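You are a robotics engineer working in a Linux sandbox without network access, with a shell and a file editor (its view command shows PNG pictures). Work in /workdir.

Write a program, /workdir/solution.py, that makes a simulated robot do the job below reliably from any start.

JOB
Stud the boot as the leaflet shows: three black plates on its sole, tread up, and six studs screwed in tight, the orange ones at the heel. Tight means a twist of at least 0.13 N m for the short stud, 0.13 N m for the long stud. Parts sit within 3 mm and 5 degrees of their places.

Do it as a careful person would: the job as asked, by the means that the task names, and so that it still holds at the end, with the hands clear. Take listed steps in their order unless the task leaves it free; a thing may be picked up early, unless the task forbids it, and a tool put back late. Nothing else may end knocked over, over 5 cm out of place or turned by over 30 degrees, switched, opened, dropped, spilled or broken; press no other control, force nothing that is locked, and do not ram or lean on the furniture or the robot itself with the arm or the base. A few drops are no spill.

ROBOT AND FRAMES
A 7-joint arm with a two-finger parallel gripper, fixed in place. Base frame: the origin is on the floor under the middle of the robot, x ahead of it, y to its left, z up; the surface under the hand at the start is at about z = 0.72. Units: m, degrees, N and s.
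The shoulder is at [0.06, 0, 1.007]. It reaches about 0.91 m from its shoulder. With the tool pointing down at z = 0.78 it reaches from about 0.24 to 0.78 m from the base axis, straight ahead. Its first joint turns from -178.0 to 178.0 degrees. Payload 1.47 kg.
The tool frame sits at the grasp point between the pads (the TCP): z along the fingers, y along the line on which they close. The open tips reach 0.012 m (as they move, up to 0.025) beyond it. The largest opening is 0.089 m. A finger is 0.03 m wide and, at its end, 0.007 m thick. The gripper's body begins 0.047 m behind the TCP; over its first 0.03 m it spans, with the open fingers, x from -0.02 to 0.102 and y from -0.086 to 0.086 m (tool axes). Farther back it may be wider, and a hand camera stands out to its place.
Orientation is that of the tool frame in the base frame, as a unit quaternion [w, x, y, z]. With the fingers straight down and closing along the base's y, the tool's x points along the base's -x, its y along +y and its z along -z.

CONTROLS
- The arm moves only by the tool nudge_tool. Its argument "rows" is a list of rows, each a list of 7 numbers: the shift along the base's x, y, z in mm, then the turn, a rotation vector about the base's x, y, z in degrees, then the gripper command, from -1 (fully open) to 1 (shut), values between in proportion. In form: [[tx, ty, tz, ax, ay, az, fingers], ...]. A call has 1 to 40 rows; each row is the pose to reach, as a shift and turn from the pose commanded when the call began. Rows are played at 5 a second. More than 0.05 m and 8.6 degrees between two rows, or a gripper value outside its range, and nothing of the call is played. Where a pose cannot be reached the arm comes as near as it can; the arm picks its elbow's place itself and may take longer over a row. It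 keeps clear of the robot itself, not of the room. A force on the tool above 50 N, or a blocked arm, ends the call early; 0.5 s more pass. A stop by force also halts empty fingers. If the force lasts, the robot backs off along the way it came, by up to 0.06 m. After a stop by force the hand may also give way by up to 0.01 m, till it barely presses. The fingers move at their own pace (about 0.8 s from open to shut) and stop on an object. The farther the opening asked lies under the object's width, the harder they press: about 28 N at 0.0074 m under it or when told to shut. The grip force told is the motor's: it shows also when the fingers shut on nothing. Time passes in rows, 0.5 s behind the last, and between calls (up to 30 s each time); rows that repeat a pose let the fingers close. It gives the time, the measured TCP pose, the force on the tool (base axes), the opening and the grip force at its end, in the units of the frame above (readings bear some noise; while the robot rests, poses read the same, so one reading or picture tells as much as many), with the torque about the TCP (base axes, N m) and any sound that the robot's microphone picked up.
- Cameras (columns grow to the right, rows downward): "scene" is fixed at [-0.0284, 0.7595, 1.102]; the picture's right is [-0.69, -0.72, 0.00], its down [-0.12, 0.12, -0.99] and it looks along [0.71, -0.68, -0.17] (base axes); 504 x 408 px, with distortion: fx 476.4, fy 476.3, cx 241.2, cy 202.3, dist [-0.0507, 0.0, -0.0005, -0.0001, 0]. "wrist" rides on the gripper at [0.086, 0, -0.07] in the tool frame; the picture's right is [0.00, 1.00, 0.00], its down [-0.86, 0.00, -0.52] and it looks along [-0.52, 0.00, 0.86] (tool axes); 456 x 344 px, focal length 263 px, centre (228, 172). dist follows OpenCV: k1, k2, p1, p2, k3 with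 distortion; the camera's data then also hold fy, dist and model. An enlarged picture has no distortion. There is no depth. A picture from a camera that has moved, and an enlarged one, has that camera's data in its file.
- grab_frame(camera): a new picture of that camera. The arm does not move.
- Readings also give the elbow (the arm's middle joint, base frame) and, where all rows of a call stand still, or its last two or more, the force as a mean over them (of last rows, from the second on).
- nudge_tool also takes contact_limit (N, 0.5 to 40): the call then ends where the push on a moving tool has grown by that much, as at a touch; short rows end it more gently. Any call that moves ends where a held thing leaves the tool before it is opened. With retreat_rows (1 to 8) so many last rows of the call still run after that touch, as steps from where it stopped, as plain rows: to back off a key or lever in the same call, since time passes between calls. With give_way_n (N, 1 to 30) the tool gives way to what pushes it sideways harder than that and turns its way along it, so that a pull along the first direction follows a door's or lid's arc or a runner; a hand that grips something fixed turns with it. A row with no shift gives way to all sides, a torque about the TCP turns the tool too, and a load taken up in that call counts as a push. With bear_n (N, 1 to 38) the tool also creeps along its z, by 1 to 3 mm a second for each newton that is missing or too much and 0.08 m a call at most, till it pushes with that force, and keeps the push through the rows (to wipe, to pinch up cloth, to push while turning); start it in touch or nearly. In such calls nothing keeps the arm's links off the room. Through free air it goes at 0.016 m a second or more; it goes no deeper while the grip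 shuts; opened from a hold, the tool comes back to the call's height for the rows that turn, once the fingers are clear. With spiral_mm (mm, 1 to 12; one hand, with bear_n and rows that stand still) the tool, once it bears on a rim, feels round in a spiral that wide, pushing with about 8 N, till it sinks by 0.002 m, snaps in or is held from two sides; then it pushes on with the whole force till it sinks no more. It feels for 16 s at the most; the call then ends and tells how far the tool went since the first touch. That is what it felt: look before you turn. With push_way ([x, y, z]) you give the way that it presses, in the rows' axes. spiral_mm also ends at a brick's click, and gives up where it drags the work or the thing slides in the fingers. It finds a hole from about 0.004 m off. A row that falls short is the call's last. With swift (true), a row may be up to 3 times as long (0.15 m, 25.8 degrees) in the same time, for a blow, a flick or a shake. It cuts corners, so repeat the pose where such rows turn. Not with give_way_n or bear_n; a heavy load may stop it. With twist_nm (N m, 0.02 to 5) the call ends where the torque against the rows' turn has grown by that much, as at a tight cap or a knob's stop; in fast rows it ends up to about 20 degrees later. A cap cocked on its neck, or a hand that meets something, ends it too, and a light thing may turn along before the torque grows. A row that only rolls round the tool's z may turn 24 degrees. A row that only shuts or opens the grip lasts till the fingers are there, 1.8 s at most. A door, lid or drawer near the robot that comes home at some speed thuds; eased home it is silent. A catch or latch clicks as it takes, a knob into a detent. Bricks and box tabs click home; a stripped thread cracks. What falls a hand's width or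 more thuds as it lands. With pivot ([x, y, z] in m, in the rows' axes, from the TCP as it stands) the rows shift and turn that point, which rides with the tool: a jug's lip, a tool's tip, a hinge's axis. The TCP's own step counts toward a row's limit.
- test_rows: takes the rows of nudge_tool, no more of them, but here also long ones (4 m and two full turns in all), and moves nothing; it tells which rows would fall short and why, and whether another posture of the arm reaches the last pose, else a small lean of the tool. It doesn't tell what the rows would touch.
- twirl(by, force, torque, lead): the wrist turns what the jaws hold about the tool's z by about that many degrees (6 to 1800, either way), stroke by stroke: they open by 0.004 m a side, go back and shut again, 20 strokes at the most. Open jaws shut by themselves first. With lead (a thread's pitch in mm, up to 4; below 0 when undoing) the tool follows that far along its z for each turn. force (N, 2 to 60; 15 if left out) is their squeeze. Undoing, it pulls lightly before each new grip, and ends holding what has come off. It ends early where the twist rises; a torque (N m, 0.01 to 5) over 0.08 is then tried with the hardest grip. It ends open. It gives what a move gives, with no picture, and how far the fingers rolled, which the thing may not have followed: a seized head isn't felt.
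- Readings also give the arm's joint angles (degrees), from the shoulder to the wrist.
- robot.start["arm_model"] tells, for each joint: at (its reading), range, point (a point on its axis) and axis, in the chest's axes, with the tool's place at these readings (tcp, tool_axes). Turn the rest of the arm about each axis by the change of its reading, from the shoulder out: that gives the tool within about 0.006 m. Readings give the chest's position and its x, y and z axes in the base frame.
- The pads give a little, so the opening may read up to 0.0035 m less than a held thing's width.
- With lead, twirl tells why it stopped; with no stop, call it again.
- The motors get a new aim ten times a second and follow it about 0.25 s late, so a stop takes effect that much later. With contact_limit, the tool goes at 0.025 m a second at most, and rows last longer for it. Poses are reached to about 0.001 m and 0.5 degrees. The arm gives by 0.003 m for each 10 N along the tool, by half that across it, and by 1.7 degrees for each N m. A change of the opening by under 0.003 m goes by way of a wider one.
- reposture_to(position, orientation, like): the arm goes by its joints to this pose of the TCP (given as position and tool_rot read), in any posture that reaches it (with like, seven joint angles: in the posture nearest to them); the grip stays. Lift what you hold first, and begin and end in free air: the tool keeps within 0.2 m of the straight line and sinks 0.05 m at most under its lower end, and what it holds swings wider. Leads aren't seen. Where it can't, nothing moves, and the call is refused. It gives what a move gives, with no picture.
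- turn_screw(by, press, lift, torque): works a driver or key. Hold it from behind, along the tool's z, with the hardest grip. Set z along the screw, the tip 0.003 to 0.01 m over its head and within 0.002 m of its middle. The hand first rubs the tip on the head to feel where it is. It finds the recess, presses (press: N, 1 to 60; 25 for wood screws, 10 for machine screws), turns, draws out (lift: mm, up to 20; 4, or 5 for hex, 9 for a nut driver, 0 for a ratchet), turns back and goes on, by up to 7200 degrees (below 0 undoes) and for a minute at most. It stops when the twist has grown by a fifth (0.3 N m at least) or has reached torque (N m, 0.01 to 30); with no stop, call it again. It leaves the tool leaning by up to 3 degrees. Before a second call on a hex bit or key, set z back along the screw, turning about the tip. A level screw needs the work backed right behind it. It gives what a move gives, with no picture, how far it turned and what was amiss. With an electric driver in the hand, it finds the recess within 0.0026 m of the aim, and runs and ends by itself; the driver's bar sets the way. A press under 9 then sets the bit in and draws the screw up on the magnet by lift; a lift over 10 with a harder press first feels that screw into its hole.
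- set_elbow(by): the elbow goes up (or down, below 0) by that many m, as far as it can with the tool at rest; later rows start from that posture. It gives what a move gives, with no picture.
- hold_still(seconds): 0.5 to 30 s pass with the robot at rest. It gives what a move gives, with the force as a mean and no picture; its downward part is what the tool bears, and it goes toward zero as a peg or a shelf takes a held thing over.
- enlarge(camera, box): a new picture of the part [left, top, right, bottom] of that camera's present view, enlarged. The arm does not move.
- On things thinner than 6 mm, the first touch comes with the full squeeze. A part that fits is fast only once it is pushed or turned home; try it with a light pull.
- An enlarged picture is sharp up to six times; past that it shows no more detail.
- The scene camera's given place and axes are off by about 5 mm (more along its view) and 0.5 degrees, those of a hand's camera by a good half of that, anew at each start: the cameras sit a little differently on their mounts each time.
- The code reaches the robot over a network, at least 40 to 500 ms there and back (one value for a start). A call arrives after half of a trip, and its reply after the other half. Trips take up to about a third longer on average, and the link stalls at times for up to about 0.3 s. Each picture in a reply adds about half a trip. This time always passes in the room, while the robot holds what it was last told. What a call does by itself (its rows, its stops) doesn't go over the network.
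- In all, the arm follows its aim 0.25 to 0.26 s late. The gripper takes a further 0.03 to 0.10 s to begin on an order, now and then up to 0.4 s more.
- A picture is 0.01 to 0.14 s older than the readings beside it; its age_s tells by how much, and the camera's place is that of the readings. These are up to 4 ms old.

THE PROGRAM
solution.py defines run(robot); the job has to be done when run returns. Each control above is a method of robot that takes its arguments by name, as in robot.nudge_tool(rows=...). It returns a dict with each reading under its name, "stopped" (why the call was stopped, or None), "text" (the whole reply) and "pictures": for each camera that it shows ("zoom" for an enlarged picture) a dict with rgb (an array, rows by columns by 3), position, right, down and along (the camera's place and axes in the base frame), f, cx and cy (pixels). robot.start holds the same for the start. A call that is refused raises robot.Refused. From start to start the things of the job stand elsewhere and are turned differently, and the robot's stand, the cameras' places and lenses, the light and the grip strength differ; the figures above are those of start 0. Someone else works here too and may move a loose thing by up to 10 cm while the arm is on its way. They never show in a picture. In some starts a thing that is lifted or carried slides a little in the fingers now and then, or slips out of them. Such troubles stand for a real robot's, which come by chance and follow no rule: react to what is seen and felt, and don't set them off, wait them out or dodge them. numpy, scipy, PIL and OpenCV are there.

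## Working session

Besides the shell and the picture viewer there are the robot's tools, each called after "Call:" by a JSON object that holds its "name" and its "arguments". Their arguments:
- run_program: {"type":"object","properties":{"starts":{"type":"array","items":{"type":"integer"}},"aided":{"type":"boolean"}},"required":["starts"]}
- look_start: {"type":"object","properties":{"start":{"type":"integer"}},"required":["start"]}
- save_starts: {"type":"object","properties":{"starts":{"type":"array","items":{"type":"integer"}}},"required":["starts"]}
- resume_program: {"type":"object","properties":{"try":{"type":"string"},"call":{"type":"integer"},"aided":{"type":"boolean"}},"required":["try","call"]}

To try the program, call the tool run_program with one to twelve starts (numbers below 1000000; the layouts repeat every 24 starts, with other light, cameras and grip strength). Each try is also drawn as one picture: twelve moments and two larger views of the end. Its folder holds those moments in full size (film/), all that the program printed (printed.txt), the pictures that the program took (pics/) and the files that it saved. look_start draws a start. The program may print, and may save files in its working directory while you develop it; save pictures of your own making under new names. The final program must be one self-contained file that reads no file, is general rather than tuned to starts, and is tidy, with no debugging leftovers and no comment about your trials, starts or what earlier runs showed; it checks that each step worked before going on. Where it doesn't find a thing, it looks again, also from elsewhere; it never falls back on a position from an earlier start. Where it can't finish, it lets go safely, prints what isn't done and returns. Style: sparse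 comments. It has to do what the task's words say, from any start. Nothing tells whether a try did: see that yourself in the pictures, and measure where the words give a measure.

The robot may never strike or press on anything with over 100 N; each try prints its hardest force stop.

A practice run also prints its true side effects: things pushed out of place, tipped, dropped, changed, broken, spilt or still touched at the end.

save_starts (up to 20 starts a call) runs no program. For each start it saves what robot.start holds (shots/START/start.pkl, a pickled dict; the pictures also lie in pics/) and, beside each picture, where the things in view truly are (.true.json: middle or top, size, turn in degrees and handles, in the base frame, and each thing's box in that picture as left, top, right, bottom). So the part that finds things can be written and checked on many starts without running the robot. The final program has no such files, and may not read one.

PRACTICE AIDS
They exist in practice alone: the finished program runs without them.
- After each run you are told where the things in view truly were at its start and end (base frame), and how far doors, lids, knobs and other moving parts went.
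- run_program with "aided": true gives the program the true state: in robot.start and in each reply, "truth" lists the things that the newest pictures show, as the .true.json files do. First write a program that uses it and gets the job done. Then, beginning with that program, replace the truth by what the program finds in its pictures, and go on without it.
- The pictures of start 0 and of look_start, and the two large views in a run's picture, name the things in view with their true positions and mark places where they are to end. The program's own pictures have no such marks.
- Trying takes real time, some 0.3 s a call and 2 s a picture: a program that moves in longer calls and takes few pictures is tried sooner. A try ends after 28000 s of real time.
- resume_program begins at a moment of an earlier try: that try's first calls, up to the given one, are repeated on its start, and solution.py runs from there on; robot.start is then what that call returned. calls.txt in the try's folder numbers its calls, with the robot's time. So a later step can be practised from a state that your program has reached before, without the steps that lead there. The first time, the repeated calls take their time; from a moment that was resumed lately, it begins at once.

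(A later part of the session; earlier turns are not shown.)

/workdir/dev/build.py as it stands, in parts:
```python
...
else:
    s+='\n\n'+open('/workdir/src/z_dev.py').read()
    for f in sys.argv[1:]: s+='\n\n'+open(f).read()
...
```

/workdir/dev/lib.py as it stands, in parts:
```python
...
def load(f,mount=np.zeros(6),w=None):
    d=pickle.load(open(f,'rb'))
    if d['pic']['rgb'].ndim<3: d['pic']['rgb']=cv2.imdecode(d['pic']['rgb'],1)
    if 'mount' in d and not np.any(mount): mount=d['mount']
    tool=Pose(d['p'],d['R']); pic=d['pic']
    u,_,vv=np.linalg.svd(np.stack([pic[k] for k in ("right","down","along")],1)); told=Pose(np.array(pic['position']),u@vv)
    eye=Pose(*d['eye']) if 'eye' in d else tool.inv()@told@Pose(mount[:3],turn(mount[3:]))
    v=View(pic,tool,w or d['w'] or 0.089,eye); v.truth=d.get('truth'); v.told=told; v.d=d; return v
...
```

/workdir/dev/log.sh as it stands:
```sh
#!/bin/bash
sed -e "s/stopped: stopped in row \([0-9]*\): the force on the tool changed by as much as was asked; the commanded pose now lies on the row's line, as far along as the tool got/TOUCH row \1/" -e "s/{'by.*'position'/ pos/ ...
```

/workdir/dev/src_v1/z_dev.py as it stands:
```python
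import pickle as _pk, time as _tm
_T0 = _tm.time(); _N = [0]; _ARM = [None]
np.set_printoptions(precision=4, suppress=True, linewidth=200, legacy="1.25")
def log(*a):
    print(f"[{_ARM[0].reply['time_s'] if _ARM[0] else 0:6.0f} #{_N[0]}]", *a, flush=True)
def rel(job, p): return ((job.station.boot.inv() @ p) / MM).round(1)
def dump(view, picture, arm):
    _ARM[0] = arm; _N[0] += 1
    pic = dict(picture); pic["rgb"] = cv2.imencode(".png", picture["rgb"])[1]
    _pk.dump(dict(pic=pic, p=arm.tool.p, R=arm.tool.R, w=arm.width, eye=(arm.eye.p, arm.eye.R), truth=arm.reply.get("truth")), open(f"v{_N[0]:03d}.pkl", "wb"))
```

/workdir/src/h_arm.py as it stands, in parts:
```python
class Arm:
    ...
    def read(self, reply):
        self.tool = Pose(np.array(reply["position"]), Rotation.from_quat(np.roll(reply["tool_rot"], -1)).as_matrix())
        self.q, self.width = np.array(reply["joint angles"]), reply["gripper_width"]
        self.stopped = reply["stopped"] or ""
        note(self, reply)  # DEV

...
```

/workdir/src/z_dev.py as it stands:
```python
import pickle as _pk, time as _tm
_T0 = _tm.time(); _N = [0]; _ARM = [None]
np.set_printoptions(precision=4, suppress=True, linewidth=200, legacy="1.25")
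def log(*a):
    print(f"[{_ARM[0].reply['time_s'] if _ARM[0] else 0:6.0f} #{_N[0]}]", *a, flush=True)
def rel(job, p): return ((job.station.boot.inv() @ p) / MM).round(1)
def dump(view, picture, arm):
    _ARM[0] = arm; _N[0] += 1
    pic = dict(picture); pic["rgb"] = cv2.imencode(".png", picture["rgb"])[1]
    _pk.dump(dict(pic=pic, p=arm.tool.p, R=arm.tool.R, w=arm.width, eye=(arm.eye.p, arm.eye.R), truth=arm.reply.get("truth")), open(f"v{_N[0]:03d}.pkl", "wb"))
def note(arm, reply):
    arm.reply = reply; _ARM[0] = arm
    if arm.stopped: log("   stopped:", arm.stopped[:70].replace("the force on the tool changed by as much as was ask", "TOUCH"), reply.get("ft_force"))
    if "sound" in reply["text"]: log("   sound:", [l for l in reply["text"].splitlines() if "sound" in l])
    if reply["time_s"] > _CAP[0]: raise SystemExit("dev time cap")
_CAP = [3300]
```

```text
[  1504 #108]    twirl 900 [900.0, 7, [0.6303, 0.0515, 0.9343], [-0.03, -0.01, 0.01], 0.0258]
[  1504 #109]   stud [-0.  -0.1  0.7] [59.26  0.67]
[  1505 #109]    settle [0.2 0.4 0.1] 0.0
[  1517 #109]    stopped: the twist at the wrist rose to the torque asked for [0.8, 0.1, -0.5]
[  1517 #109]    twirl 900 [11.0, 2, [0.6307, 0.0518, 0.9356], [-0.03, 0.01, -0.01], 0.0258]
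[  1517 #110]   stud [-0.  -0.   0.7] [61.22  0.68]
The boot is studded.

start 33: the program ran to its end; ended at 1419 s after 429 calls; force stops 0; side effects: none; picture: runs/014_start33/film.png
truly, at the start (base frame, m): toe plate middle [0.53, 0.46, 0.746], turned -2.0 degrees; heel plate middle [0.61, 0.465, 0.746], turned 3.0 degrees; ball plate middle [0.69, 0.458, 0.746], turned 0.0 degrees; short stud middle [0.568, 0.048, 0.739], turned -20.0 degrees; short stud middle [0.611, 0.058, 0.742], turned -86.0 degrees; short stud middle [0.617, -0.052, 0.748], turned -56.0 degrees; short stud middle [0.68, -0.085, 0.742], turned 28.0 degrees; long stud middle [0.483, -0.045, 0.745], turned 96.0 degrees; long stud middle [0.729, 0.021, 0.745], turned 24.0 degrees; boot on its last middle [0.605, 0.22, 0.818], turned -90.0 degrees
truly, at the end (base frame, m): toe plate middle [0.603, 0.151, 0.902], turned 90.0 degrees; heel plate middle [0.605, 0.322, 0.902], turned -90.0 degrees; ball plate middle [0.605, 0.202, 0.902], turned -90.0 degrees; short stud middle [0.631, 0.152, 0.911], turned -96.0 degrees; short stud middle [0.575, 0.152, 0.911], turned -33.0 degrees; short stud middle [0.581, 0.202, 0.911], turned -85.0 degrees; short stud middle [0.629, 0.202, 0.911], turned 90.0 degrees; long stud middle [0.627, 0.322, 0.913], turned 160.0 degrees; long stud middle [0.584, 0.322, 0.913], turned 45.0 degrees; boot on its last middle [0.605, 0.22, 0.818], turned -90.0 degrees; boot stud work board middle [0.605, 0.22, 0.731], turned -90.0 degrees
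 6.   2. 141. -18.  36. -67.]
[  1204 #80]   inspect [-209.8   -0.2    8.5] ('short stud', 90, array([-210.8,    0.7,    8.5]), -65)
[  1204 #80]  grasp short stud t90 [-210.8    0.7    8.5] cost 8.0 w20 play 4.5 slant 80 lean 10 z -1.7 [ 37.   6.   2. 141. -17.  36. -67.]
[  1209 #80]    settle [-0.3 -0.  -0.1] 0.35
[  1212 #80]    at grasp [0.8 0.7 2.2] width 0.0184
[  1215 #81]   in hand [0.4 0.3 2.1] [15.5  0.1 -3.3] [63.23  0.71] 0.0181
[  1215 #81]  carry stand_in_hole [ -40.4 -226.9   46.1] 74 [ -21.   68.   -0.   57.   43.  117. -145.]
[  1227 #82]   in hand [-0.   0.2 -0. ] [ 0.6 -0.4 -0.6] [64.16  0.73] 0.0176
[  1227 #82]  carry stand_in_hole [ -40.6 -227.    46.2] 74 [ -21.   68.   -0.   57.   43.  117. -145.]
[  1232 #82]    settle [-0.4  0.  -0.1] 0.2
[  1234 #82]    lowered [-0.3  0.   0.8] of 5.1
[  1239 #83]   inspect [ -50.8 -209.1   29.7] ('short stud', 0, array([ -50.6, -209.3,   28. ]), 17)
[  1239 #83]  grasp short stud t0 [ -50.6 -209.3   28. ] cost 1.4 w17 play 4.5 slant 0 lean 0 z 1.0 [  -0.   17.   -0.  123.    0.   40. -108.]
[  1250 #84]   inspect [ -50.6 -209.3   28. ] ('short stud', 0, array([ -50.3, -210.2,   28. ]), 17)
[  1250 #84]  grasp short stud t0 [ -50.3 -210.2   28. ] cost 0.2 w17 play 4.5 slant 0 lean 0 z 1.0 [  -0.   17.   -0.  123.    0.   40. -108.]
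[  1258 #84]    settle [-0.4 -0.4 -0. ] 0.19
[  1261 #84]    at grasp [-0.3 -0.2 -0. ] width 0.0169
[  1264 #85]   in hand [ 0.9 -0.1  0. ] [-0.4  0.   0.3] [53.19  0.75] 0.0169
[  1264 #85]  carry screw [ 24.4 -68.9 216.9] 0 [15. 23.  0. 86.  0. 70.  1.]
[  1272 #86]   in hand [ 0. -0.  0.] [ 0.1  0.1 -0.2] [56.22  0.78] 0.0169
[  1272 #86]  carry screw [ 24.4 -68.9 216.9] 0 [15. 23.  0. 86.  0. 70.  1.]
[  1279 #86]    settle [ 0.2 -0.3 -0.5] 0.29
[  1281 #86]    stopped: stopped in row 5: TOUCHe [1.5, 0.5, -0.5]
[  1281 #86]    touch [0.2 0.2 0. ]
[  1337 #86]    twirl 900 [900.0, 7, [0.6305, 0.1514, 0.9347], [0.03, 0.0, 0.02], 0.0261]
[  1337 #87]   stud [ 0.  -0.1  3.1] [72.18  0.75]
[  1339 #87]    settle [-0.  -0.1  0.4] 0.23
[  1397 #87]    twirl 900 [900.0, 7, [0.6306, 0.1518, 0.9342], [0.04, -0.03, -0.01], 0.0261]
[  1397 #88]   stud [-0.   0.   0.4] [65.55  0.71]
[  1399 #88]    settle [ 0.1 -0.4 -0.1] 0.29
[  1411 #88]    stopped: the twist at the wrist rose to the torque asked for [-0.6, 0.3, 0.8]
[  1411 #88]    twirl 900 [2.0, 2, [0.6306, 0.1513, 0.9355], [0.0, 0.03, 0.04], 0.0261]
[  1411 #89]   stud [-0.  -0.1  0.6] [69.48  0.74]
The boot is studded.

start 34: the program ran to its end; ended at 1458 s after 470 calls; force stops 0; side effects: none; picture: runs/014_start34/film.png
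truly, at the start (base frame, m): toe plate middle [0.53, 0.46, 0.746], turned -2.0 degrees; heel plate middle [0.61, 0.465, 0.746], turned 3.0 degrees; ball plate middle [0.69, 0.458, 0.746], turned 0.0 degrees; short stud middle [0.449, 0.064, 0.731], turned -49.0 degrees; short stud middle [0.602, 0.048, 0.739], turned 9.0 degrees; short stud middle [0.592, -0.088, 0.739], turned 170.0 degrees; short stud middle [0.679, -0.052, 0.748], turned -39.0 degrees; long stud middle [0.466, -0.063, 0.745], turned 121.0 degrees; long stud middle [0.68, 0.045, 0.745], turned 125.0 degrees; boot on its last middle [0.605, 0.22, 0.818], turned -90.0 degrees
truly, at the end (base frame, m): toe plate middle [0.603, 0.151, 0.902], turned 90.0 degrees; heel plate middle [0.605, 0.322, 0.902], turned -90.0 degrees; ball plate middle [0.605, 0.202, 0.902], turned -90.0 degrees; short stud middle [0.629, 0.202, 0.911], turned -86.0 degrees; short stud middle [0.631, 0.152, 0.911], turned -96.0 degrees; short stud middle [0.575, 0.152, 0.911], turned 23.0 degrees; short stud middle [0.581, 0.202, 0.911], turned -23.0 degrees; long stud middle [0.584, 0.323, 0.913], turned 163.0 degrees; long stud middle [0.627, 0.322, 0.913], turned -139.0 degrees; boot on its last middle [0.605, 0.22, 0.818], turned -90.0 degrees; boot stud work board middle [0.605, 0.22, 0.731], turned -90.0 degrees
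[ 46.  16.   1. 126. -13.  44. -49.]
[  1246 #83]   inspect [-209.6   80.1    8.5] ('short stud', 90, array([-210. ,   81.2,    8.5]), -69)
[  1246 #83]  grasp short stud t90 [-210.    81.2    8.5] cost 7.5 w20 play 4.5 slant 80 lean 10 z -1.7 [ 46.  17.   1. 125. -12.  44. -47.]
[  1252 #83]    settle [-0.2  0.   0.5] 0.29
[  1255 #83]    at grasp [0.2 0.3 2.1] width 0.0188
[  1257 #84]   in hand [0.4 0.2 2. ] [14.   0.3 -1.8] [53.02  0.64] 0.0182
[  1257 #84]  carry stand_in_hole [  17.1 -229.4   46.5] 74 [ -23.   69.   -0.   56.   54.  109. -137.]
[  1271 #85]   in hand [-0.1  0.1 -0. ] [ 0.1 -0.2 -0.2] [64.58  0.72] 0.0182
[  1271 #85]  carry stand_in_hole [  17.  -229.4   46.6] 74 [ -23.   69.   -0.   57.   54.  109. -137.]
[  1277 #85]    settle [ 0.5 -0.2 -0.3] 0.23
[  1279 #85]    lowered [0.1 0.1 0.4] of 5.2
[  1283 #86]   inspect [  12.  -209.1   29.3] ('short stud', 0, array([  12. , -209.2,   28. ]), 0)
[  1283 #86]  grasp short stud t0 [  12.  -209.2   28. ] cost 1.3 w17 play 4.5 slant 0 lean 0 z 1.0 [  -0.   27.   -0.  106.    0.   46. -151.]
[  1290 #87]   inspect [  12.  -209.2   28. ] ('short stud', 0, array([  11.9, -209.2,   28. ]), 59)
[  1290 #87]  grasp short stud t0 [  11.9 -209.2   28. ] cost 0.2 w17 play 4.5 slant 0 lean 0 z 1.0 [  -0.   27.   -0.  107.    0.   46. -150.]
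[  1298 #87]    settle [-0.2  0.3 -0.1] 0.18
[  1301 #87]    at grasp [-0.1  0.2 -0.3] width 0.017
[  1304 #88]   in hand [ 0.3 -0.1  0. ] [ 0.2 -0.3 -0.3] [55.01  0.77] 0.017
[  1304 #88]  carry screw [ 25.3 -68.6 216.7] 0 [15. 24. -0. 86.  0. 71.  1.]
[  1312 #89]   in hand [ 0.1 -0.   0. ] [-0.1  0.2  0. ] [50.43  0.75] 0.0168
[  1312 #89]  carry screw [ 25.2 -68.7 216.7] 0 [15. 24. -0. 86.  0. 71.  1.]
[  1319 #89]    settle [ 0.7  0.3 -0.5] 0.12
[  1320 #89]    stopped: stopped in row 3: TOUCHe [0.0, 0.6, 0.0]
[  1320 #89]    touch [0.5 0.2 0.2]
[  1370 #89]    twirl 900 [900.0, 6, [0.6304, 0.1517, 0.9347], [-0.01, 0.04, 0.0], 0.0259]
[  1370 #90]   stud [ 0.  -0.2  3.3] [68.03  0.71]
[  1371 #90]    settle [-0.3 -0.2 -0. ] 0.23
[  1436 #90]    twirl 900 [900.0, 7, [0.6304, 0.1512, 0.9352], [-0.02, 0.0, 0.02], 0.0259]
[  1436 #91]   stud [ 0.  -0.1  0.8] [59.24  0.67]
[  1439 #91]    settle [0.4 0.2 0.3] 0.26
[  1450 #91]    stopped: the twist at the wrist rose to the torque asked for [0.1, -0.8, -0.5]
[  1450 #91]    twirl 900 [17.0, 2, [0.6307, 0.1515, 0.9362], [0.04, 0.0, -0.02], 0.0259]
[  1450 #92]   stud [-0. -0.  0.] [66.89  0.72]
The boot is studded.

start 35: the program ran to its end; ended at 1525 s after 513 calls; force stops 0; side effects: none; picture: runs/014_start35/film.png
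truly, at the start (base frame, m): toe plate middle [0.58, 0.21, 0.746], turned -2.0 degrees; heel plate middle [0.66, 0.215, 0.746], turned 3.0 degrees; ball plate middle [0.74, 0.208, 0.746], turned 0.0 degrees; short stud middle [0.568, -0.243, 0.739], turned 89.0 degrees; short stud middle [0.628, -0.202, 0.742], turned -5.0 degrees; short stud middle [0.635, -0.341, 0.742], turned 62.0 degrees; short stud middle [0.702, -0.386, 0.731], turned -122.0 degrees; long stud middle [0.555, -0.386, 0.734], turned -101.0 degrees; long stud middle [0.716, -0.21, 0.745], turned -15.0 degrees
truly, at the end (base frame, m): toe plate middle [0.652, -0.099, 0.902], turned -90.0 degrees; heel plate middle [0.655, 0.072, 0.902], turned -91.0 degrees; ball plate middle [0.655, -0.048, 0.902], turned -90.0 degrees; short stud middle [0.68, -0.099, 0.911], turned -109.0 degrees; short stud middle [0.679, -0.048, 0.911], turned 69.0 degrees; short stud middle [0.631, -0.048, 0.911], turned 132.0 degrees; short stud middle [0.624, -0.099, 0.911], turned -48.0 degrees; long stud middle [0.634, 0.072, 0.913], turned -128.0 degrees; long stud middle [0.677, 0.072, 0.913], turned 78.0 degrees; boot on its last middle [0.655, -0.03, 0.818], turned -90.0 degrees; boot stud work board middle [0.655, -0.03, 0.731], turned -90.0 degrees
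[-26.  25.  -0. 113.   4.  38. 152.]
[  1303 #85]   inspect [ -86.4 -213.    19.5] ('short stud', 90, array([ -86.5, -213.2,   19.5]), 3)
[  1303 #85]  grasp short stud t90 [ -86.5 -213.2   19.5] cost 7.7 w20 play 4.5 slant 85 lean 5 z -3.1 [-26.  24.  -0. 114.   4.  38. 151.]
[  1309 #85]    settle [-0.   0.2  0.3] 0.07
[  1312 #85]    at grasp [-0.   0.2 -0.4] width 0.0196
[  1315 #86]   in hand [-0.2 -0.1  0. ] [-0.   0.3  0. ] [65.05  0.73] 0.0196
[  1315 #86]  carry stand_in_hole [ -57.2 -223.3   46.6] 74 [ -48.   57.   -0.   79.   66.   90. -139.]
[  1326 #87]   in hand [-0. -0. -0.] [ 0.  -0.1 -0. ] [72.25  0.77] 0.0196
[  1326 #87]  carry stand_in_hole [ -57.2 -223.3   46.6] 74 [ -48.   57.   -0.   79.   66.   90. -139.]
[  1332 #87]    settle [-0.3 -0.4  0.2] 0.13
[  1334 #87]    lowered [-0.1 -0.2  0.1] of 4.6
[  1339 #88]   inspect [ -49.  -208.6   29.6] ('short stud', 0, array([ -49.6, -209. ,   28. ]), 58)
[  1339 #88]  grasp short stud t0 [ -49.6 -209.    28. ] cost 1.4 w17 play 4.5 slant 0 lean 0 z 1.0 [-25.  34.  -0.  95.   0.  51. -53.]
[  1348 #89]   inspect [ -49.6 -209.    28. ] ('short stud', 0, array([ -49.4, -209.4,   28. ]), -1)
[  1348 #89]  grasp short stud t0 [ -49.4 -209.4   28. ] cost 0.2 w17 play 4.5 slant 0 lean 0 z 1.0 [-25.  34.  -0.  95.   0.  51. -54.]
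[  1358 #89]    settle [ 0.6  0.1 -0.1] 0.4
[  1361 #89]    at grasp [ 0.4 -0.3  0. ] width 0.0168
[  1364 #90]   in hand [-0.4 -0.1  0. ] [ 0.1  0.1 -0.2] [51.57  0.75] 0.0168
[  1364 #90]  carry screw [ 26.  -68.7 217.1] 0 [-9. 33. -0. 72.  0. 75. -1.]
[  1372 #91]   in hand [ 0. -0.  0.] [-0.1  0.   0.1] [45.14  0.7 ] 0.0168
[  1372 #91]  carry screw [ 26.  -68.7 217.1] 0 [-9. 33. -0. 72.  0. 75. -1.]
[  1377 #91]    settle [ 0.2 -0.3 -0.3] 0.24
[  1378 #91]    stopped: stopped in row 5: TOUCHe [0.4, 0.3, 1.8]
[  1378 #91]    touch [-0.  -0.2 -0.3]
[  1437 #91]    twirl 900 [900.0, 7, [0.6799, -0.0988, 0.9342], [-0.01, 0.01, -0.01], 0.0257]
[  1437 #92]   stud [-0.  -0.1  2.9] [63.4  0.7]
[  1442 #92]    settle [0.3 0.4 0.3] 0.28
[  1501 #92]    twirl 900 [900.0, 7, [0.6804, -0.0987, 0.9325], [0.01, 0.02, -0.01], 0.0257]
[  1501 #93]   stud [-0.  -0.2  0.8] [66.4   0.72]
[  1506 #93]    settle [-0.4  0.4 -0.8] 0.23
[  1517 #93]    stopped: the twist at the wrist rose to the torque asked for [-0.2, -0.3, -0.2]
[  1517 #93]    twirl 900 [2.0, 2, [0.6799, -0.0987, 0.9347], [-0.04, -0.01, 0.01], 0.0257]
[  1517 #94]   stud [-0.  -0.1  0.6] [63.07  0.7 ]
The boot is studded.
```

```bash
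cd /workdir
python3 - <<'EOF'
s=open('/workdir/src/z_dev.py').read()
s=s.replace('''    print(f"[{_ARM[0].reply['time_s'] if _ARM[0] else 0:6.0f} #{_N[0]}]", *a, flush=True)''','''    with open("log.txt", "a") as f: _print(f"[{_ARM[0].reply['time_s'] if _ARM[0] else 0:6.0f} #{_N[0]}]", *a, file=f)
_print = print
def print(*a):
    log(*a); _print(*a, flush=True)''')
open('/workdir/src/z_dev.py','w').write(s)
s=open('/workdir/dev/log.sh').read().replace('$1/printed.txt','$(ls $1/log.txt 2>/dev/null || echo $1/printed.txt)')
open('/workdir/dev/log.sh','w').write(s)
EOF
for s in 24 25 26 27 28 29 30 31 32 33 34 35; do echo "== $s"; bash dev/log.sh runs/014_start$s | grep -E "Trouble|sound|felt|no way|REFUSED|posture off|in hand None" | cut -c1-130 | head -14; done
```

```text
== 24
[ 131 #22] felt [-2.1 -0.1 0.8]
[ 176 #26] felt [-0.7 -0.5 -0.2]
== 25
[ 48 #11] posture off [ 42. -1. 0. 123. -25. 32. 43.] [ 21.2 -1.3 20.7 122.9 -23.7 32. 42.7]
[ 160 #26] felt [-0.7 -0.4 -0.9]
== 26
[ 90 #18] felt [-0.2 0.7 -0.3]
[ 507 #58] REFUSED [-27. 5. 0. 135. 22. 37. 69.] [ -33. 63. -0. 68. 55. 103. -140.]
[ 507 #58] no way [-27. 5. 0. 135. 22. 37. 69.] [ -33. 63. -0. 68. 55. 103. -140.] True
[ 511 #58] REFUSED [-27. -3. -1. 131. 18. 48. 74.] [ -33. 63. -0. 68. 55. 103. -140.]
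[ 511 #58] no way [-27. -3. -1. 131. 18. 48. 74.] [ -33. 63. -0. 68. 55. 103. -140.] True
[ 515 #58] REFUSED [-28. -8. -1. 125. 16. 59. 77.] [ -33. 63. -0. 68. 55. 103. -140.]
[ 515 #58] no way [-28. -8. -1. 125. 16. 59. 77.] [ -33. 63. -0. 68. 55. 103. -140.] True
Trouble: there is no clear way
[ 519 #58] REFUSED [-28. -10. -2. 115. 14. 70. 80.] [ -35. 42. -0. 107. 78. 79. -148.]
[ 519 #58] no way [-28. -10. -2. 115. 14. 70. 80.] [ -35. 42. -0. 107. 78. 79. -148.] True
== 27
== 28
[ 112 #18] felt [ 0.5 0.7 -0.7]
[ 209 #26] felt [-0.4 -0.4 -1. ]
Trouble: the hand met something on its way in
[ 569 #53] posture off [-39. 33. 1. 91. 23. 82. -71.] [ -45.2 69.5 2.7 55.3 46.9 112.2 -139.3]
Trouble: the long stud slipped out
[ 1409 #110] felt [-1.5 0.9 -1.1]
Trouble: the hand met something on its way in
== 29
[ 160 #22] felt [-1.7 -0. 0.9]
Trouble: the long stud did not screw in
Trouble: no long stud was found
Trouble: no long stud was found
Trouble: no long stud was found
Trouble: no long stud was found
Trouble: no long stud was found
== 30
[ 132 #22] felt [-0.6 0.3 -0.1]
Trouble: the fingers did not close on the short stud
[ 1122 #78] felt [ 0.1 0.2 -1.7]
== 31
[ 28 #8] posture off [ 7. -2. 0. 115. -14. 59. 58.] [ -3.8 -2.2 10.1 114.7 -13.2 58.8 57.6]
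== 32
[ 49 #11] posture off [ 42. -1. 0. 124. -25. 32. 44.] [ 28. -1.5 14.3 123.8 -24.7 31.6 44.2]
[ 180 #28] felt [-1.2 -0.7 -0.6]
Trouble: the fingers did not close on the short stud
[ 627 #53] felt [-1.1 0.4 -0.8]
== 33
== 34
[ 162 #26] felt [-1. -0.7 -0.4]
[ 973 #70] REFUSED [-12. 26. -2. 110. 16. 46. 75.] [ -27. 62. -0. 57. 43. 117. -145.]
[ 973 #70] no way [-12. 26. -2. 110. 16. 46. 75.] [ -21. 68. -0. 57. 43. 117. -145.] True
[ 979 #70] REFUSED [-12. 19. -3. 107. 14. 55. 77.] [ -21. 68. -0. 57. 43. 117. -145.]
[ 979 #70] no way [-12. 19. -3. 107. 14. 55. 77.] [ -21. 68. -0. 57. 43. 117. -145.] True
[ 983 #70] REFUSED [-11. 15. -4. 102. 12. 65. 80.] [ -21. 68. -0. 57. 43. 117. -145.]
[ 983 #70] no way [-11. 15. -4. 102. 12. 65. 80.] [ -21. 68. -0. 57. 43. 117. -145.] True
Trouble: there is no clear way
[ 987 #70] REFUSED [-11. 13. -4. 93. 11. 76. 82.] [ -26. 46. -0. 99. 59. 91. -149.]
[ 987 #70] no way [-11. 13. -4. 93. 11. 76. 82.] [ -26. 46. -0. 99. 59. 91. -149.] True
[ 992 #70] REFUSED [-12. 14. -5. 80. 11. 88. 83.] [ -26. 46. -0. 99. 59. 91. -149.]
[ 992 #70] no way [-12. 14. -5. 80. 11. 88. 83.] [ -26. 46. -0. 99. 59. 91. -149.] True
[ 995 #70] REFUSED [-12. 18. -5. 62. 12. 101. 85.] [ -26. 46. -0. 99. 59. 91. -149.]
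[ 995 #70] no way [-12. 18. -5. 62. 12. 101. 85.] [ -26. 46. -0. 99. 59. 91. -149.] True
== 35
Trouble: the hand met something on its way in
[ 889 #67] felt [ 0.8 0.2 -0.7]
```

```bash
cd /workdir; bash dev/log.sh runs/014_start29 | grep -v "None$" | sed -n 48,110p | cut -c1-150
```

```text
[ 221 #32] inspect [ 13.1 -206.9 19. ] ('short stud', 0, [ 11.6, -210.3, 28. ]), 47)
[ 221 #33] inspect [ 157.1 -230.9 19. ] ('short stud', 0, [ 173.6, -229.3, 11. ]), 32)
[ 221 #34] inspect [ 53.1 -330.9 19. ] ('short stud', 0, [ 50.7, -330.3, 22. ]), 2)
[ 221 #34] grasp long stud t0 [ 116.6 -161.2 24.8] cost 1.3 w17 play 4.5 slant 0 lean 0 z 1.0 [-16. 55. -0. 60. -0. 65. -23.]
[ 245 #35] inspect [ 116.6 -161.2 24.8] ('long stud', 0, [ 116.2, -161.2, 24.8]), 35)
[ 245 #35] grasp long stud t0 [ 116.2 -161.2 24.8] cost 0.2 w17 play 4.5 slant 0 lean 0 z 1.0 [-16. 55. -0. 60. 0. 65. -21.]
[ 255 #35] settle [ 0.1 -0.4 -0.1] 0.37
[ 258 #35] at grasp [-0.1 -0.3 -0.7] width 0.0167
[ 262 #36] in hand [-0.2 -0.1 -0. ] [ 0.3 -0.3 -0.4] [39.72 0.66] 0.0167
[ 262 #36] carry screw [-21.7 102.1 216.2] 0 [ 8. 11. -0. 103. -0. 65. 1.]
[ 271 #37] in hand [ 0.1 0.1 -0. ] [-0.5 -0.2 0.6] [38.77 0.64] 0.0167
[ 271 #37] carry screw [-21.7 102.2 216.2] 0 [ 8. 11. -0. 103. -0. 65. 1.]
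[ 278 #37] settle [-0. 0.1 -0.4] 0.19
[ 280 #37] stopped: stopped in row 6: TOUCHe [-0.2, 0.2, 0.1]
[ 280 #37] touch [-0. 0.2 -0.5]
[ 348 #37] stopped: the twist at the wrist rose to the torque asked for [-0.7, -0.4, -0.2]
[ 348 #37] twirl 900 [690.0, 9, [0.5838, 0.0722, 0.9327], [-0.01, 0.03, 0.01], 0.0259]
[ 348 #38] stud [0.2 0. 3.2] [67.6 0.7]
[ 410 #38] stopped: it has come off its thread and is still held [-0.1, -0.4, -0.4]
[ 410 #38] twirl -1800 [-970.0, 6, [0.5834, 0.0728, 0.941], [0.01, 0.0, -0.02], 0.0188]
Trouble: the long stud did not screw in
[ 420 #38] carry lay_down [-204.4 249.6 30.4] 40 [ 40. 33. 0. 105. -13. 81. -13.]
[ 425 #39] in hand [-0.7 -0. -0. ] [ 1. -0.5 -15.8] [69.5 0.76] 0.0188
[ 425 #39] carry lay_down [-204.3 250. 30.4] 40 [ 40. 33. 0. 105. -13. 81. -13.]
[ 433 #39] stopped: stopped in row 11: TOUCH [0.8, 0.8, 1.1]
[ 438 #40] grasp long stud t0 [ -11.4 -313.2 24.8] cost 3.8 w17 play 2.0 slant 0 lean 0 z 1.0 [-33. 42. 0. 83. -0. 55. -39.]
[ 450 #41] inspect [ -11.4 -313.2 24.8] ('long stud', 0, [ -11.9, -313. , 24.8]), 35)
[ 450 #41] grasp long stud t0 [ -11.9 -313. 24.8] cost 2.7 w17 play 2.0 slant 0 lean 0 z 1.0 [-33. 41. -0. 84. 0. 55. -37.]
[ 459 #41] settle [-0.4 -0. -0.3] 0.17
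[ 462 #41] at grasp [ 0.2 0.8 -0.1] width 0.0167
[ 466 #42] in hand [ 0. -0.1 -0. ] [ 0.8 -0.5 -0.8] [40.67 0.66] 0.0167
[ 466 #42] carry screw [-21.4 102.1 216.7] 0 [ 8. 11. -0. 103. -0. 66. 1.]
[ 476 #43] in hand [-0.1 0.2 0. ] [-0.8 -0.3 0.9] [38.4 0.64] 0.0167
[ 476 #43] carry screw [-21.3 102.3 216.7] 0 [ 8. 11. -0. 103. -0. 66. 1.]
[ 481 #43] settle [-0.2 0.2 -0.4] 0.04
[ 483 #43] stopped: stopped in row 5: TOUCHe [0.2, 0.3, 0.5]
[ 483 #43] touch [-0.2 0.2 -0.6]
[ 541 #43] twirl 900 [900.0, 7, [0.5832, 0.0722, 0.9331], [-0.02, -0.03, -0.01], 0.0262]
[ 541 #44] stud [ 0. -0. 2.8] [70.98 0.74]
[ 546 #44] settle [ 0.2 -0.1 0.3] 0.16
[ 605 #44] twirl 900 [900.0, 7, [0.5838, 0.0725, 0.9328], [-0.01, -0.01, 0.03], 0.0262]
[ 605 #45] stud [0. 0. 0.3] [67.49 0.72]
[ 610 #45] settle [ 0. -0.1 0.4] 0.26
[ 622 #45] stopped: the twist at the wrist rose to the torque asked for [0.5, 0.6, -0.7]
[ 622 #45] twirl 900 [11.0, 2, [0.5836, 0.0724, 0.9349], [0.02, -0.01, -0.01], 0.0262]
[ 622 #46] stud [0. 0. 0.1] [66.51 0.71]
[ 712 #82] inspect [ 155.8 -231. 19. ] ('short stud', 0, [ 173.5, -229.3, 11. ]), 31)
[ 774 #114] inspect [-25. 75. 190.] ('long stud', 0, [-21.7, 99.7, 198.8]), 19)
[ 774 #115] inspect [-25. 125. 190.] ('long stud', 0, [-21.7, 99.8, 198.8]), 19)
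Trouble: no long stud was found
[ 794 #123] inspect [ -49.7 -208.9 19. ] ('short stud', 0, [ -49.8, -209.7, 28. ]), 30)
[ 794 #124] inspect [ 14.3 -206.9 19. ] ('short stud', 0, [ 12.1, -209.7, 28. ]), 47)
[ 794 #125] inspect [ 156.3 -230.9 19. ] ('short stud', 0, [ 174. , -228.7, 11. ]), 31)
[ 794 #127] inspect [ 52.3 -330.9 19. ] ('short stud', 0, [ 51.2, -329.8, 22. ]), 3)
[ 938 #192] inspect [-25. 75. 190.] ('long stud', 0, [-21.5, 99.9, 198.8]), 21)
[ 938 #193] inspect [-25. 125. 190.] ('long stud', 0, [-21.5, 100. , 198.8]), 21)
Trouble: no long stud was found
[ 957 #201] inspect [ -50.1 -207. 19. ] ('short stud', 0, [ -50.4, -210. , 28. ]), 27)
[ 957 #202] inspect [ 13.9 -207. 19. ] ('short stud', 0, [ 11.4, -210.1, 28. ]), 47)
[ 957 #203] inspect [ 155.9 -231. 19. ] ('short stud', 0, [ 173.4, -229.2, 11. ]), 31)
[ 957 #204] inspect [ 51.9 -331. 19. ] ('short stud', 0, [ 50.5, -330.2, 22. ]), 3)
[ 1098 #269] inspect [-25. 75. 190.] ('long stud', 0, [-21.8, 100. , 198.8]), 21)
[ 1098 #270] inspect [-25. 125. 190.] ('long stud', 0, [-21.8, 100. , 198.8]), 19)
```

```bash
cd /workdir; bash dev/log.sh runs/014_start28 | grep -v "None$" | grep -B9 -A12 -E "Trouble" | cut -c1-150; echo ======35;  bash dev/log.sh runs/014_start35 | grep -B8 -A6 -E "Trouble" | cut -c1-150
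```

```text
[ 240 #35] grasp long stud t0 [ -29.6 -331.4 24.8] cost 0.2 w17 play 4.5 slant 0 lean 0 z 1.0 [-31. 35. 0. 94. -0. 51. -77.]
[ 251 #35] settle [-0.1 -0.4 -0.4] 0.49
[ 254 #35] at grasp [-0.4 -0.3 0.3] width 0.0167
[ 258 #36] in hand [ 0. -0. -0.] [ 0.3 -0.4 -0.4] [44.19 0.7 ] 0.0167
[ 258 #36] carry screw [-22. 102.1 217.2] 0 [ 13. 13. 0. 101. 0. 66. 1.]
[ 265 #37] in hand [ 0.9 0.1 -0. ] [-0.5 -0.1 0.5] [39.44 0.65] 0.0167
[ 265 #37] carry screw [-22.9 102. 217.2] 0 [ 13. 13. 0. 101. 0. 66. 1.]
[ 274 #37] stopped: stopped in row 2: TOUCHe [-0.1, 0.1, -0.2]
[ 274 #37] settle [ 0.4 0. -1.7] 0.37
Trouble: the hand met something on its way in
[ 277 #37] carry screw [-22.8 102.7 217.2] 0 [ 13. 13. 0. 101. 0. 66. 31.]
[ 280 #38] in hand [0.3 0. 0. ] [-0.1 0.1 0.1] [44.56 0.69] 0.0167
[ 280 #38] carry stand_in_hole [ -51.5 -209. 49.2] 0 [-22. 24. -0. 114. 0. 42. 8.]
[ 288 #39] in hand [-0.1 0. -0. ] [ 0.1 -0.3 -0.1] [48.1 0.72] 0.0167
[ 288 #39] carry stand_in_hole [ -51.5 -209. 49.2] 1 [-22. 23. -0. 114. 0. 41. 8.]
[ 298 #39] settle [-0.1 0.7 0.4] 0.41
[ 301 #39] lowered [ 0.3 -0.9 0.8] of 5.8
[ 305 #40] inspect [ -49.7 -210.8 31.7] ('long stud', 0, [ -50.2, -210.6, 30.8]), 1)
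[ 305 #40] grasp long stud t0 [ -50.2 -210.6 30.8] cost 0.2 w17 play 4.5 slant 0 lean 0 z 1.0 [-23. 23. -0. 113. 0. 44. 6.]
[ 314 #41] inspect [ -50.2 -210.6 30.8] ('long stud', 0, [ -50.1, -210.8, 30.8]), 1)
[ 314 #41] grasp long stud t0 [ -50.1 -210.8 30.8] cost 0.2 w17 play 4.5 slant 0 lean 0 z 1.0 [-23. 23. -0. 113. 0. 44. 6.]
[ 323 #41] settle [ 0. 0.2 -0.2] 0.21
--
[ 542 #51] grasp long stud t103 [-209.9 -319.3 8.5] cost 8.0 w20 play 4.5 slant 90 lean 13 z -2.5 [-37. 16. 1. 126. -18. 44. -53.]
[ 550 #51] settle [ 0.1 0.1 -0.5] 0.38
[ 554 #51] at grasp [-0.2 -0.7 0.3] width 0.0196
[ 557 #52] in hand [ 0.4 -0. 0.2] [-0.2 1.1 0.1] [59.64 0.69] 0.0196
[ 557 #52] carry stand_in_hole [ -50.1 -226.8 45.8] 74 [ -44. 69. -0. 55. 49. 113. -140.]
[ 565 #53] in hand [0.4 0.1 0.1] [ 0.1 0.4 -0.2] [65.9 0.74] 0.0196
[ 565 #53] carry lay_down [-200.7 -245.4 29.3] 15 [-33. 16. 0. 127. -1. 52. -2.]
[ 569 #53] stopped: the held thing left the tool; the commanded pose is now the measured o [-0.4, 0.1, -0.4]
[ 569 #53] posture off [-39. 33. 1. 91. 23. 82. -71.] [ -45.2 69.5 2.7 55.3 46.9 112.2 -139.3]
Trouble: the long stud slipped out
[ 576 #55] inspect [ -42.9 -143.1 19. ] ('long stud', 103, [ -42.5, -143.3, 19.5]), 17)
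[ 576 #55] grasp long stud t103 [ -42.5 -143.3 19.5] cost 19.2 w28 play 2.0 slant 180 lean 37 z -1.5 [ -29. 35. -1. 98. 34. 71. -160.]
[ 586 #56] inspect [ -42.5 -143.3 19.5] ('long stud', 103, [ -42.3, -142.3, 19.5]), 17)
[ 586 #56] grasp long stud t103 [ -42.3 -142.3 19.5] cost 17.9 w28 play 2.0 slant 180 lean 37 z -1.5 [ -29. 35. -1. 99. 35. 71. -160.]
[ 594 #56] settle [-0. 0.3 -0.4] 0.31
[ 597 #56] at grasp [-0.2 -0. 0.3] width 0.0276
[ 600 #57] in hand [ 0.1 -0.3 0.1] [ 0.6 -0.1 -0.7] [65.69 0.75] 0.0276
[ 600 #57] carry lay_down [-217.4 -332.2 33.5] 0 [-44. 14. 0. 132. -0. 34. 76.]
[ 611 #58] in hand [-0.1 -0.1 0. ] [ 0.2 0.1 -0.1] [62.73 0.73] 0.0276
[ 611 #58] carry lay_down [-217.5 -332.3 33.6] 0 [-44. 14. 0. 132. -0. 34. 76.]
[ 619 #58] stopped: stopped in row 11: TOUCH [-0.2, -0.1, 0.4]
[ 624 #59] inspect [-211.3 -319.5 9.8] ('long stud', 103, [-214. , -324.8, 8.5]), 157)
--
[ 1423 #112] grasp short stud t0 [ -51.6 -209.5 28. ] cost 0.2 w17 play 4.5 slant 0 lean 0 z 1.0 [-23. 23. -0. 113. 0. 44. 67.]
[ 1432 #112] settle [-0. 0.4 0.1] 0.27
[ 1435 #112] at grasp [-0. -0.5 -0.6] width 0.0173
[ 1439 #113] in hand [0.3 0.1 0. ] [ 0.4 0. -0.3] [44.38 0.69] 0.0173
[ 1439 #113] carry screw [-30.4 -68.4 215.9] 0 [ -5. 9. 0. 106. 0. 65. -1.]
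[ 1447 #114] in hand [-0. 0. 0.] [ 0.2 0.1 -0.1] [51.98 0.74] 0.0173
[ 1447 #114] carry screw [-30.4 -68.4 215.9] 0 [ -5. 9. 0. 106. 0. 65. -1.]
[ 1452 #114] stopped: stopped in row 3: TOUCHe [-0.8, 0.5, -0.3]
[ 1452 #114] settle [ 1.1 0.1 -0.1] 0.49
Trouble: the hand met something on its way in
[ 1455 #114] carry screw [-30.4 -68.5 215.9] 0 [ -5. 9. 0. 106. 0. 65. 29.]
[ 1458 #115] in hand [ 0. -0. 0.] [ 0.1 0.2 -0.1] [51.68 0.76] 0.0168
[ 1458 #115] carry screw [-30.4 -68.5 215.9] 0 [ -5. 9. 0. 106. 0. 65. 29.]
[ 1465 #115] settle [ 0.1 -0.5 -0.1] 0.19
[ 1466 #115] stopped: stopped in row 4: TOUCHe [1.0, 0.4, -0.1]
[ 1466 #115] touch [0.8 0.2 0.2]
[ 1524 #115] twirl 900 [900.0, 7, [0.5755, -0.0481, 0.9335], [0.01, 0.01, 0.01], 0.0263]
[ 1524 #116] stud [0.1 0.2 2.2] [63.73 0.7 ]
[ 1530 #116] settle [-0.2 -0.9 0.8] 0.32
[ 1588 #116] twirl 900 [900.0, 7, [0.5753, -0.0486, 0.9336], [-0.03, 0.0, -0.02], 0.0263]
[ 1588 #117] stud [0.1 0.2 0.1] [66.66 0.72]
[ 1595 #117] settle [-0.2 0.6 -0.2] 0.32
======35
[ 258 #39] settle [-0.2 0.5 0. ] 0.34
[ 261 #39] at grasp [0.8 0.6 0.1] width 0.0169
[ 264 #40] in hand [ 0.1 -0.2 -0. ] [ 0.1 -0.5 -0.2] [46.89 0.71] 0.0169
[ 264 #40] carry screw [-21. 102.1 217. ] 0 [ 7. 21. -0. 89. 0. 69. 1.]
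[ 272 #41] in hand [ 0.1 0.1 -0. ] [-0.8 0.2 0.8] [46.47 0.7 ] 0.0169
[ 272 #41] carry screw [-21.1 102.2 217. ] 0 [ 7. 21. -0. 89. 0. 69. 1.]
[ 277 #41] stopped: stopped in row 3: TOUCHe [0.3, -0.6, -0.1]
[ 277 #41] settle [-0.4 -0.1 -1.1] 0.27
Trouble: the hand met something on its way in
[ 279 #41] carry screw [-21.2 101.9 217. ] 0 [ 7. 21. -0. 89. 0. 69. 31.]
[ 282 #42] in hand [-0.1 0. 0. ] [ 0.2 -0.1 -0.2] [49.59 0.71] 0.0173
[ 282 #42] carry screw [-21.1 101.9 217. ] 0 [ 7. 21. -0. 89. 0. 69. 31.]
[ 287 #42] settle [-0. 0.1 0.2] 0.17
[ 289 #42] stopped: stopped in row 4: TOUCHe [-3.1, 0.4, 0.8]
[ 289 #42] touch [-0.4 0.4 -0.2]
```

```bash
cd /workdir; bash dev/log.sh runs/013_start18 | head -9 | cut -c1-220; python3 -c "
import pickle; s=pickle.load(open('shots/0/start.pkl','rb')); print(s['arm_model']['range'])"; grep -n -i "refus" runs/014_start26/calls.txt | head -3 | cut -c1-600; for s in 30 32; do bash dev/log.sh runs/014_start$s | grep -B5 -A3 -E "Trouble" | cut -c1-150; done; for s in 24 25 26 27 28 30 31 32 33 34 35; do grep -h twirl runs/014_start$s/printed.txt | sed -e 's/.*twirl 900 \[//' | awk -F'[][, ]+' '{printf "%d/%d/%.1f ", $1,$2,($5-0.93)*1000}'; echo; done
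```

```text
[ 33 #10] calibration [-0.69 -2.25 0.77 0.27 0.17 -0.24 4.02 1.5 -0.45 0.53] 0.48 0.16
[ 33 #10] boot [0.605 0.2202 0.7196] 0.03 8
[ 46 #10] [ -27. 14. -4. 121. -158. -41. -115.] [ -25. 10. -1. 90. -58. 38. -130.] stray 0.13 sink 0.000 len 0.50 far 100 ok 2.8s
[ 52 #10] [ -29. 14. -2. 121. -159. -41. -114.] [ -27. 12. -2. 105. -108. -2. -122.] stray 0.05 sink 0.000 len 0.35 far 50 ok 1.9s
[ 54 #10] [ -25. 12. -4. 106. -107. -2. -123.] [ -25. 10. -1. 90. -58. 38. -130.] stray 0.03 sink 0.000 len 0.21 far 49 ok 1.8s
[ 57 #10] [ -23. 10. -3. 89. -58. 38. -130.] [ -21. 55. 0. 58. 43. 116. -145.] stray 0.13 sink 0.020 len 0.47 far 101 ok 2.9s
[ 65 #10] [ -2. -10. 1. 90. 0. 70. -1.] [ 77. -10. 0. 138. 95. -65. -56.] stray 0.23 sink 0.000 len 0.36 far 135 ok 3.6s
[ 68 #10] [ 72. -10. 4. 139. 95. -64. -56.] [ 36. -24. 0. 143. 105. -55. -72.] stray 0.03 sink 0.000 len 0.29 far 36 ok 2.4s
[ 71 #10] [ 35. -24. 1. 144. 105. -55. -72.] [ -0. -21. 0. 122. 41. 83. -98.] stray 0.15 sink 0.000 len 0.17 far 137 ok 3.6s
[[-175.0, 175.0], [-116.0, 118.0], [-175.0, 175.0], [-3.0, 181.0], [-175.0, 175.0], [-95.0, 178.0], [-175.0, 175.0]]
[ 610 #54] grasp short stud t0 [ 103.6 -282.8 22. ] cost 7.5 w20 play 4.5 slant 5 lean 5 z 1.0 [-22. 55. -0. 60. 2. 60. -21.]
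[ 622 #55] inspect [ 103.6 -282.8 22. ] ('short stud', 0, [ 102.7, -282.4, 22. ]), 56)
[ 622 #55] grasp short stud t0 [ 102.7 -282.4 22. ] cost 6.4 w20 play 4.5 slant 5 lean 5 z 1.0 [-22. 55. -0. 61. 2. 59. -19.]
[ 632 #55] settle [ 0.6 -0.2 -0.1] 0.25
[ 634 #55] at grasp [-0.6 -0.3 1.4] width 0.0001
Trouble: the fingers did not close on the short stud
[ 639 #55] grasp short stud t90 [ -22.4 -357. 8.5] cost 8.6 w20 play 4.5 slant 80 lean 10 z -1.7 [-35. 50. -0. 70. 6. 69. 31.]
[ 646 #56] inspect [ -22.4 -357. 8.5] ('short stud', 90, [ -22.4, -357.1, 8.5]), 148)
[ 646 #56] grasp short stud t90 [ -22.4 -357.1 8.5] cost 7.5 w20 play 4.5 slant 80 lean 10 z -1.7 [-35. 50. -0. 70. 6. 69. 31.]
[ 554 #48] grasp short stud t0 [ -93.3 -191.1 22. ] cost 1.3 w17 play 4.5 slant 0 lean 0 z 1.0 [-10. 12. -1. 132. 0. 37. 4.]
[ 566 #49] inspect [ -93.3 -191.1 22. ] ('short stud', 0, [ -93.7, -191.1, 22. ]), 15)
[ 566 #49] grasp short stud t0 [ -93.7 -191.1 22. ] cost 0.2 w17 play 4.5 slant 0 lean 0 z 1.0 [-10. 11. -1. 132. 0. 37. 4.]
[ 576 #49] settle [ 0.6 -0.1 0.2] 0.33
[ 579 #49] at grasp [ 0.2 -0.2 -0.1] width 0.0
Trouble: the fingers did not close on the short stud
[ 584 #49] grasp short stud t0 [ 2.7 -169. 22. ] cost 7.7 w17 play 4.5 slant -25 lean 25 z 0.6 [-14. 39. -1. 88. 21. 70. 42.]
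[ 593 #50] inspect [ 2.7 -169. 22. ] ('short stud', 0, [ 2.7, -168.3, 22. ]), 23)
[ 593 #50] grasp short stud t0 [ 2.7 -168.3 22. ] cost 6.7 w17 play 4.5 slant -25 lean 25 z 0.6 [-14. 39. -1. 88. 21. 70. 42.]
900/7/3.9 900/7/3.0 11/2/5.0 900/7/3.8 900/7/3.5 11/2/4.9 900/7/5.1 900/8/2.9 21/2/5.3 900/7/3.0 900/7/2.8 2/2/5.0 900/6/3.7 900/7/3.4 2/2/4.5 900/7/4.1 900/7/3.6 2/2/5.5 
900/7/4.6 900/7/5.4 2/2/5.4 900/7/4.0 900/7/4.4 11/2/5.5 900/7/4.5 900/7/3.7 2/2/5.1 900/7/5.7 900/7/3.6 2/2/5.6 900/7/3.2 900/8/3.4 2/2/5.6 900/7/6.0 900/7/3.8 12/2/4.4 
900/7/4.3 900/7/3.8 12/2/5.4 900/7/3.5 900/7/3.2 11/2/5.7 900/7/4.7 900/7/3.2 2/2/5.3 900/7/5.9 900/7/3.0 11/2/5.4 900/7/3.9 826/10/2.6 900/7/3.4 900/7/4.3 11/2/5.3 
900/7/4.1 900/7/4.2 11/2/6.0 900/7/3.8 900/7/3.0 11/2/5.4 900/7/6.0 900/8/4.9 2/2/5.9 900/7/6.0 900/7/3.9 2/2/5.5 900/7/5.2 900/7/2.9 17/2/5.4 900/7/5.0 900/7/3.3 17/2/5.4 
900/7/6.3 900/7/4.9 2/2/5.6 900/7/7.1 900/7/3.8 164/4/6.2 900/7/4.6 900/8/2.8 2/2/5.8 900/7/6.9 900/7/3.2 2/2/6.1 900/7/3.5 900/7/3.6 2/2/5.6 900/7/5.5 900/6/3.9 11/2/5.7 
900/7/4.9 900/7/3.4 11/2/5.6 900/7/4.6 900/7/4.3 11/2/5.3 900/7/4.3 900/7/3.3 2/2/5.4 900/7/4.9 900/7/3.3 11/2/5.3 900/7/2.6 900/7/3.2 2/2/5.5 900/6/3.8 877/7/2.2 
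900/7/4.6 900/7/4.6 11/2/5.8 900/7/5.8 900/7/3.9 11/2/5.8 900/7/5.1 900/7/4.9 2/2/5.8 900/7/7.1 900/7/3.9 11/2/6.3 900/7/3.7 900/7/3.2 2/2/6.0 900/6/5.7 900/7/3.8 11/2/6.4 
900/7/4.7 900/8/3.1 11/2/6.0 900/7/4.7 900/7/2.8 11/2/5.4 900/7/4.0 900/7/4.0 11/2/5.1 900/7/4.3 900/7/4.2 11/2/5.5 900/7/4.1 900/7/4.4 2/2/5.6 900/7/5.8 900/7/4.3 11/2/5.6 
900/7/4.1 900/7/3.5 2/2/5.8 900/7/4.2 900/7/3.7 11/2/5.8 900/7/5.3 900/7/4.0 2/2/5.2 900/7/3.7 900/7/4.4 11/2/5.4 900/7/5.1 900/7/3.6 2/2/5.4 900/7/4.7 900/7/4.2 2/2/5.5 
900/7/4.5 900/7/4.3 2/2/5.4 900/7/2.9 900/7/3.4 12/2/6.0 900/7/6.2 900/7/5.1 2/2/6.0 900/7/5.9 900/7/3.5 2/2/5.7 900/7/5.5 900/7/3.2 17/2/5.6 900/6/4.7 900/7/5.2 17/2/6.2 
900/7/4.5 900/7/4.2 2/2/4.8 900/7/7.7 900/7/3.5 11/2/5.5 900/7/3.8 900/7/4.0 2/2/6.1 900/7/3.1 900/7/3.5 11/2/5.3 900/7/5.3 900/6/4.5 2/2/5.5 900/7/4.2 900/7/2.5 2/2/4.7 
```

```bash
cd /workdir; bash dev/log.sh runs/014_start26 | grep -A5 "519 #58\] no way" | cut -c1-150; bash dev/log.sh runs/014_start34 | grep -A5 "995 #70\] no way" | cut -c1-150; head -3 runs/014_start26/calls.txt | cut -c1-300; grep -n -i -B1 -A1 "refus" runs/014_start26/calls.txt runs/012_start18/calls.txt | head -12 | cut -c1-400; grep -i refus runs/012_start18/printed.txt | head -3 | cut -c1-600; awk '$0 ~ /reposture/' runs/014_start35/calls.txt | tail -8 | cut -c1-260
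```

```text
[ 519 #58] no way [-28. -10. -2. 115. 14. 70. 80.] [ -35. 42. -0. 107. 78. 79. -148.] True
[ 530 #59] in hand [-0. 0.1 0.1] [ 0.8 0.5 -0.7] [61.59 0.71] 0.0195
[ 530 #59] carry stand_in_hole [ -57.7 -224.6 45.9] 74 [ -35. 42. -0. 107. 77. 79. -148.]
[ 538 #59] settle [0.7 0.1 0. ] 0.24
[ 540 #59] lowered [-0.2 -0.2 -0. ] of 3.6
[ 544 #60] inspect [ -48.1 -207.4 33.3] ('long stud', 0, [ -49.5, -209.5, 30.8]), 2)
[ 995 #70] no way [-12. 18. -5. 62. 12. 101. 85.] [ -26. 46. -0. 99. 59. 91. -149.] True
Trouble: there is no clear way
[ 999 #70] carry stand_in_hole [ 16.9 -227.2 46.2] 74 [ -22. 69. -0. 57. 54. 108. -137.]
[ 1006 #71] in hand [0.8 0.1 4.4] [-27.1 0.2 3.1] [50.27 0.65] 0.0172
[ 1006 #71] carry stand_in_hole [ 17.9 -231.5 46.6] 74 [ -23. 69. -0. 56. 54. 109. -137.]
[ 1016 #71] settle [-0.1 -0.3 0.1] 0.6
1 3.3 s reposture_to
2 4.4 s nudge_tool
3 4.5 s grab_frame
Refused: it found no way there; nothing moved
450 1301.7 s reposture_to
461 1321.2 s reposture_to
462 1325.1 s reposture_to
474 1345.3 s reposture_to
475 1347.0 s reposture_to
488 1367.8 s reposture_to
489 1369.8 s reposture_to
512 1523.5 s reposture_to
```

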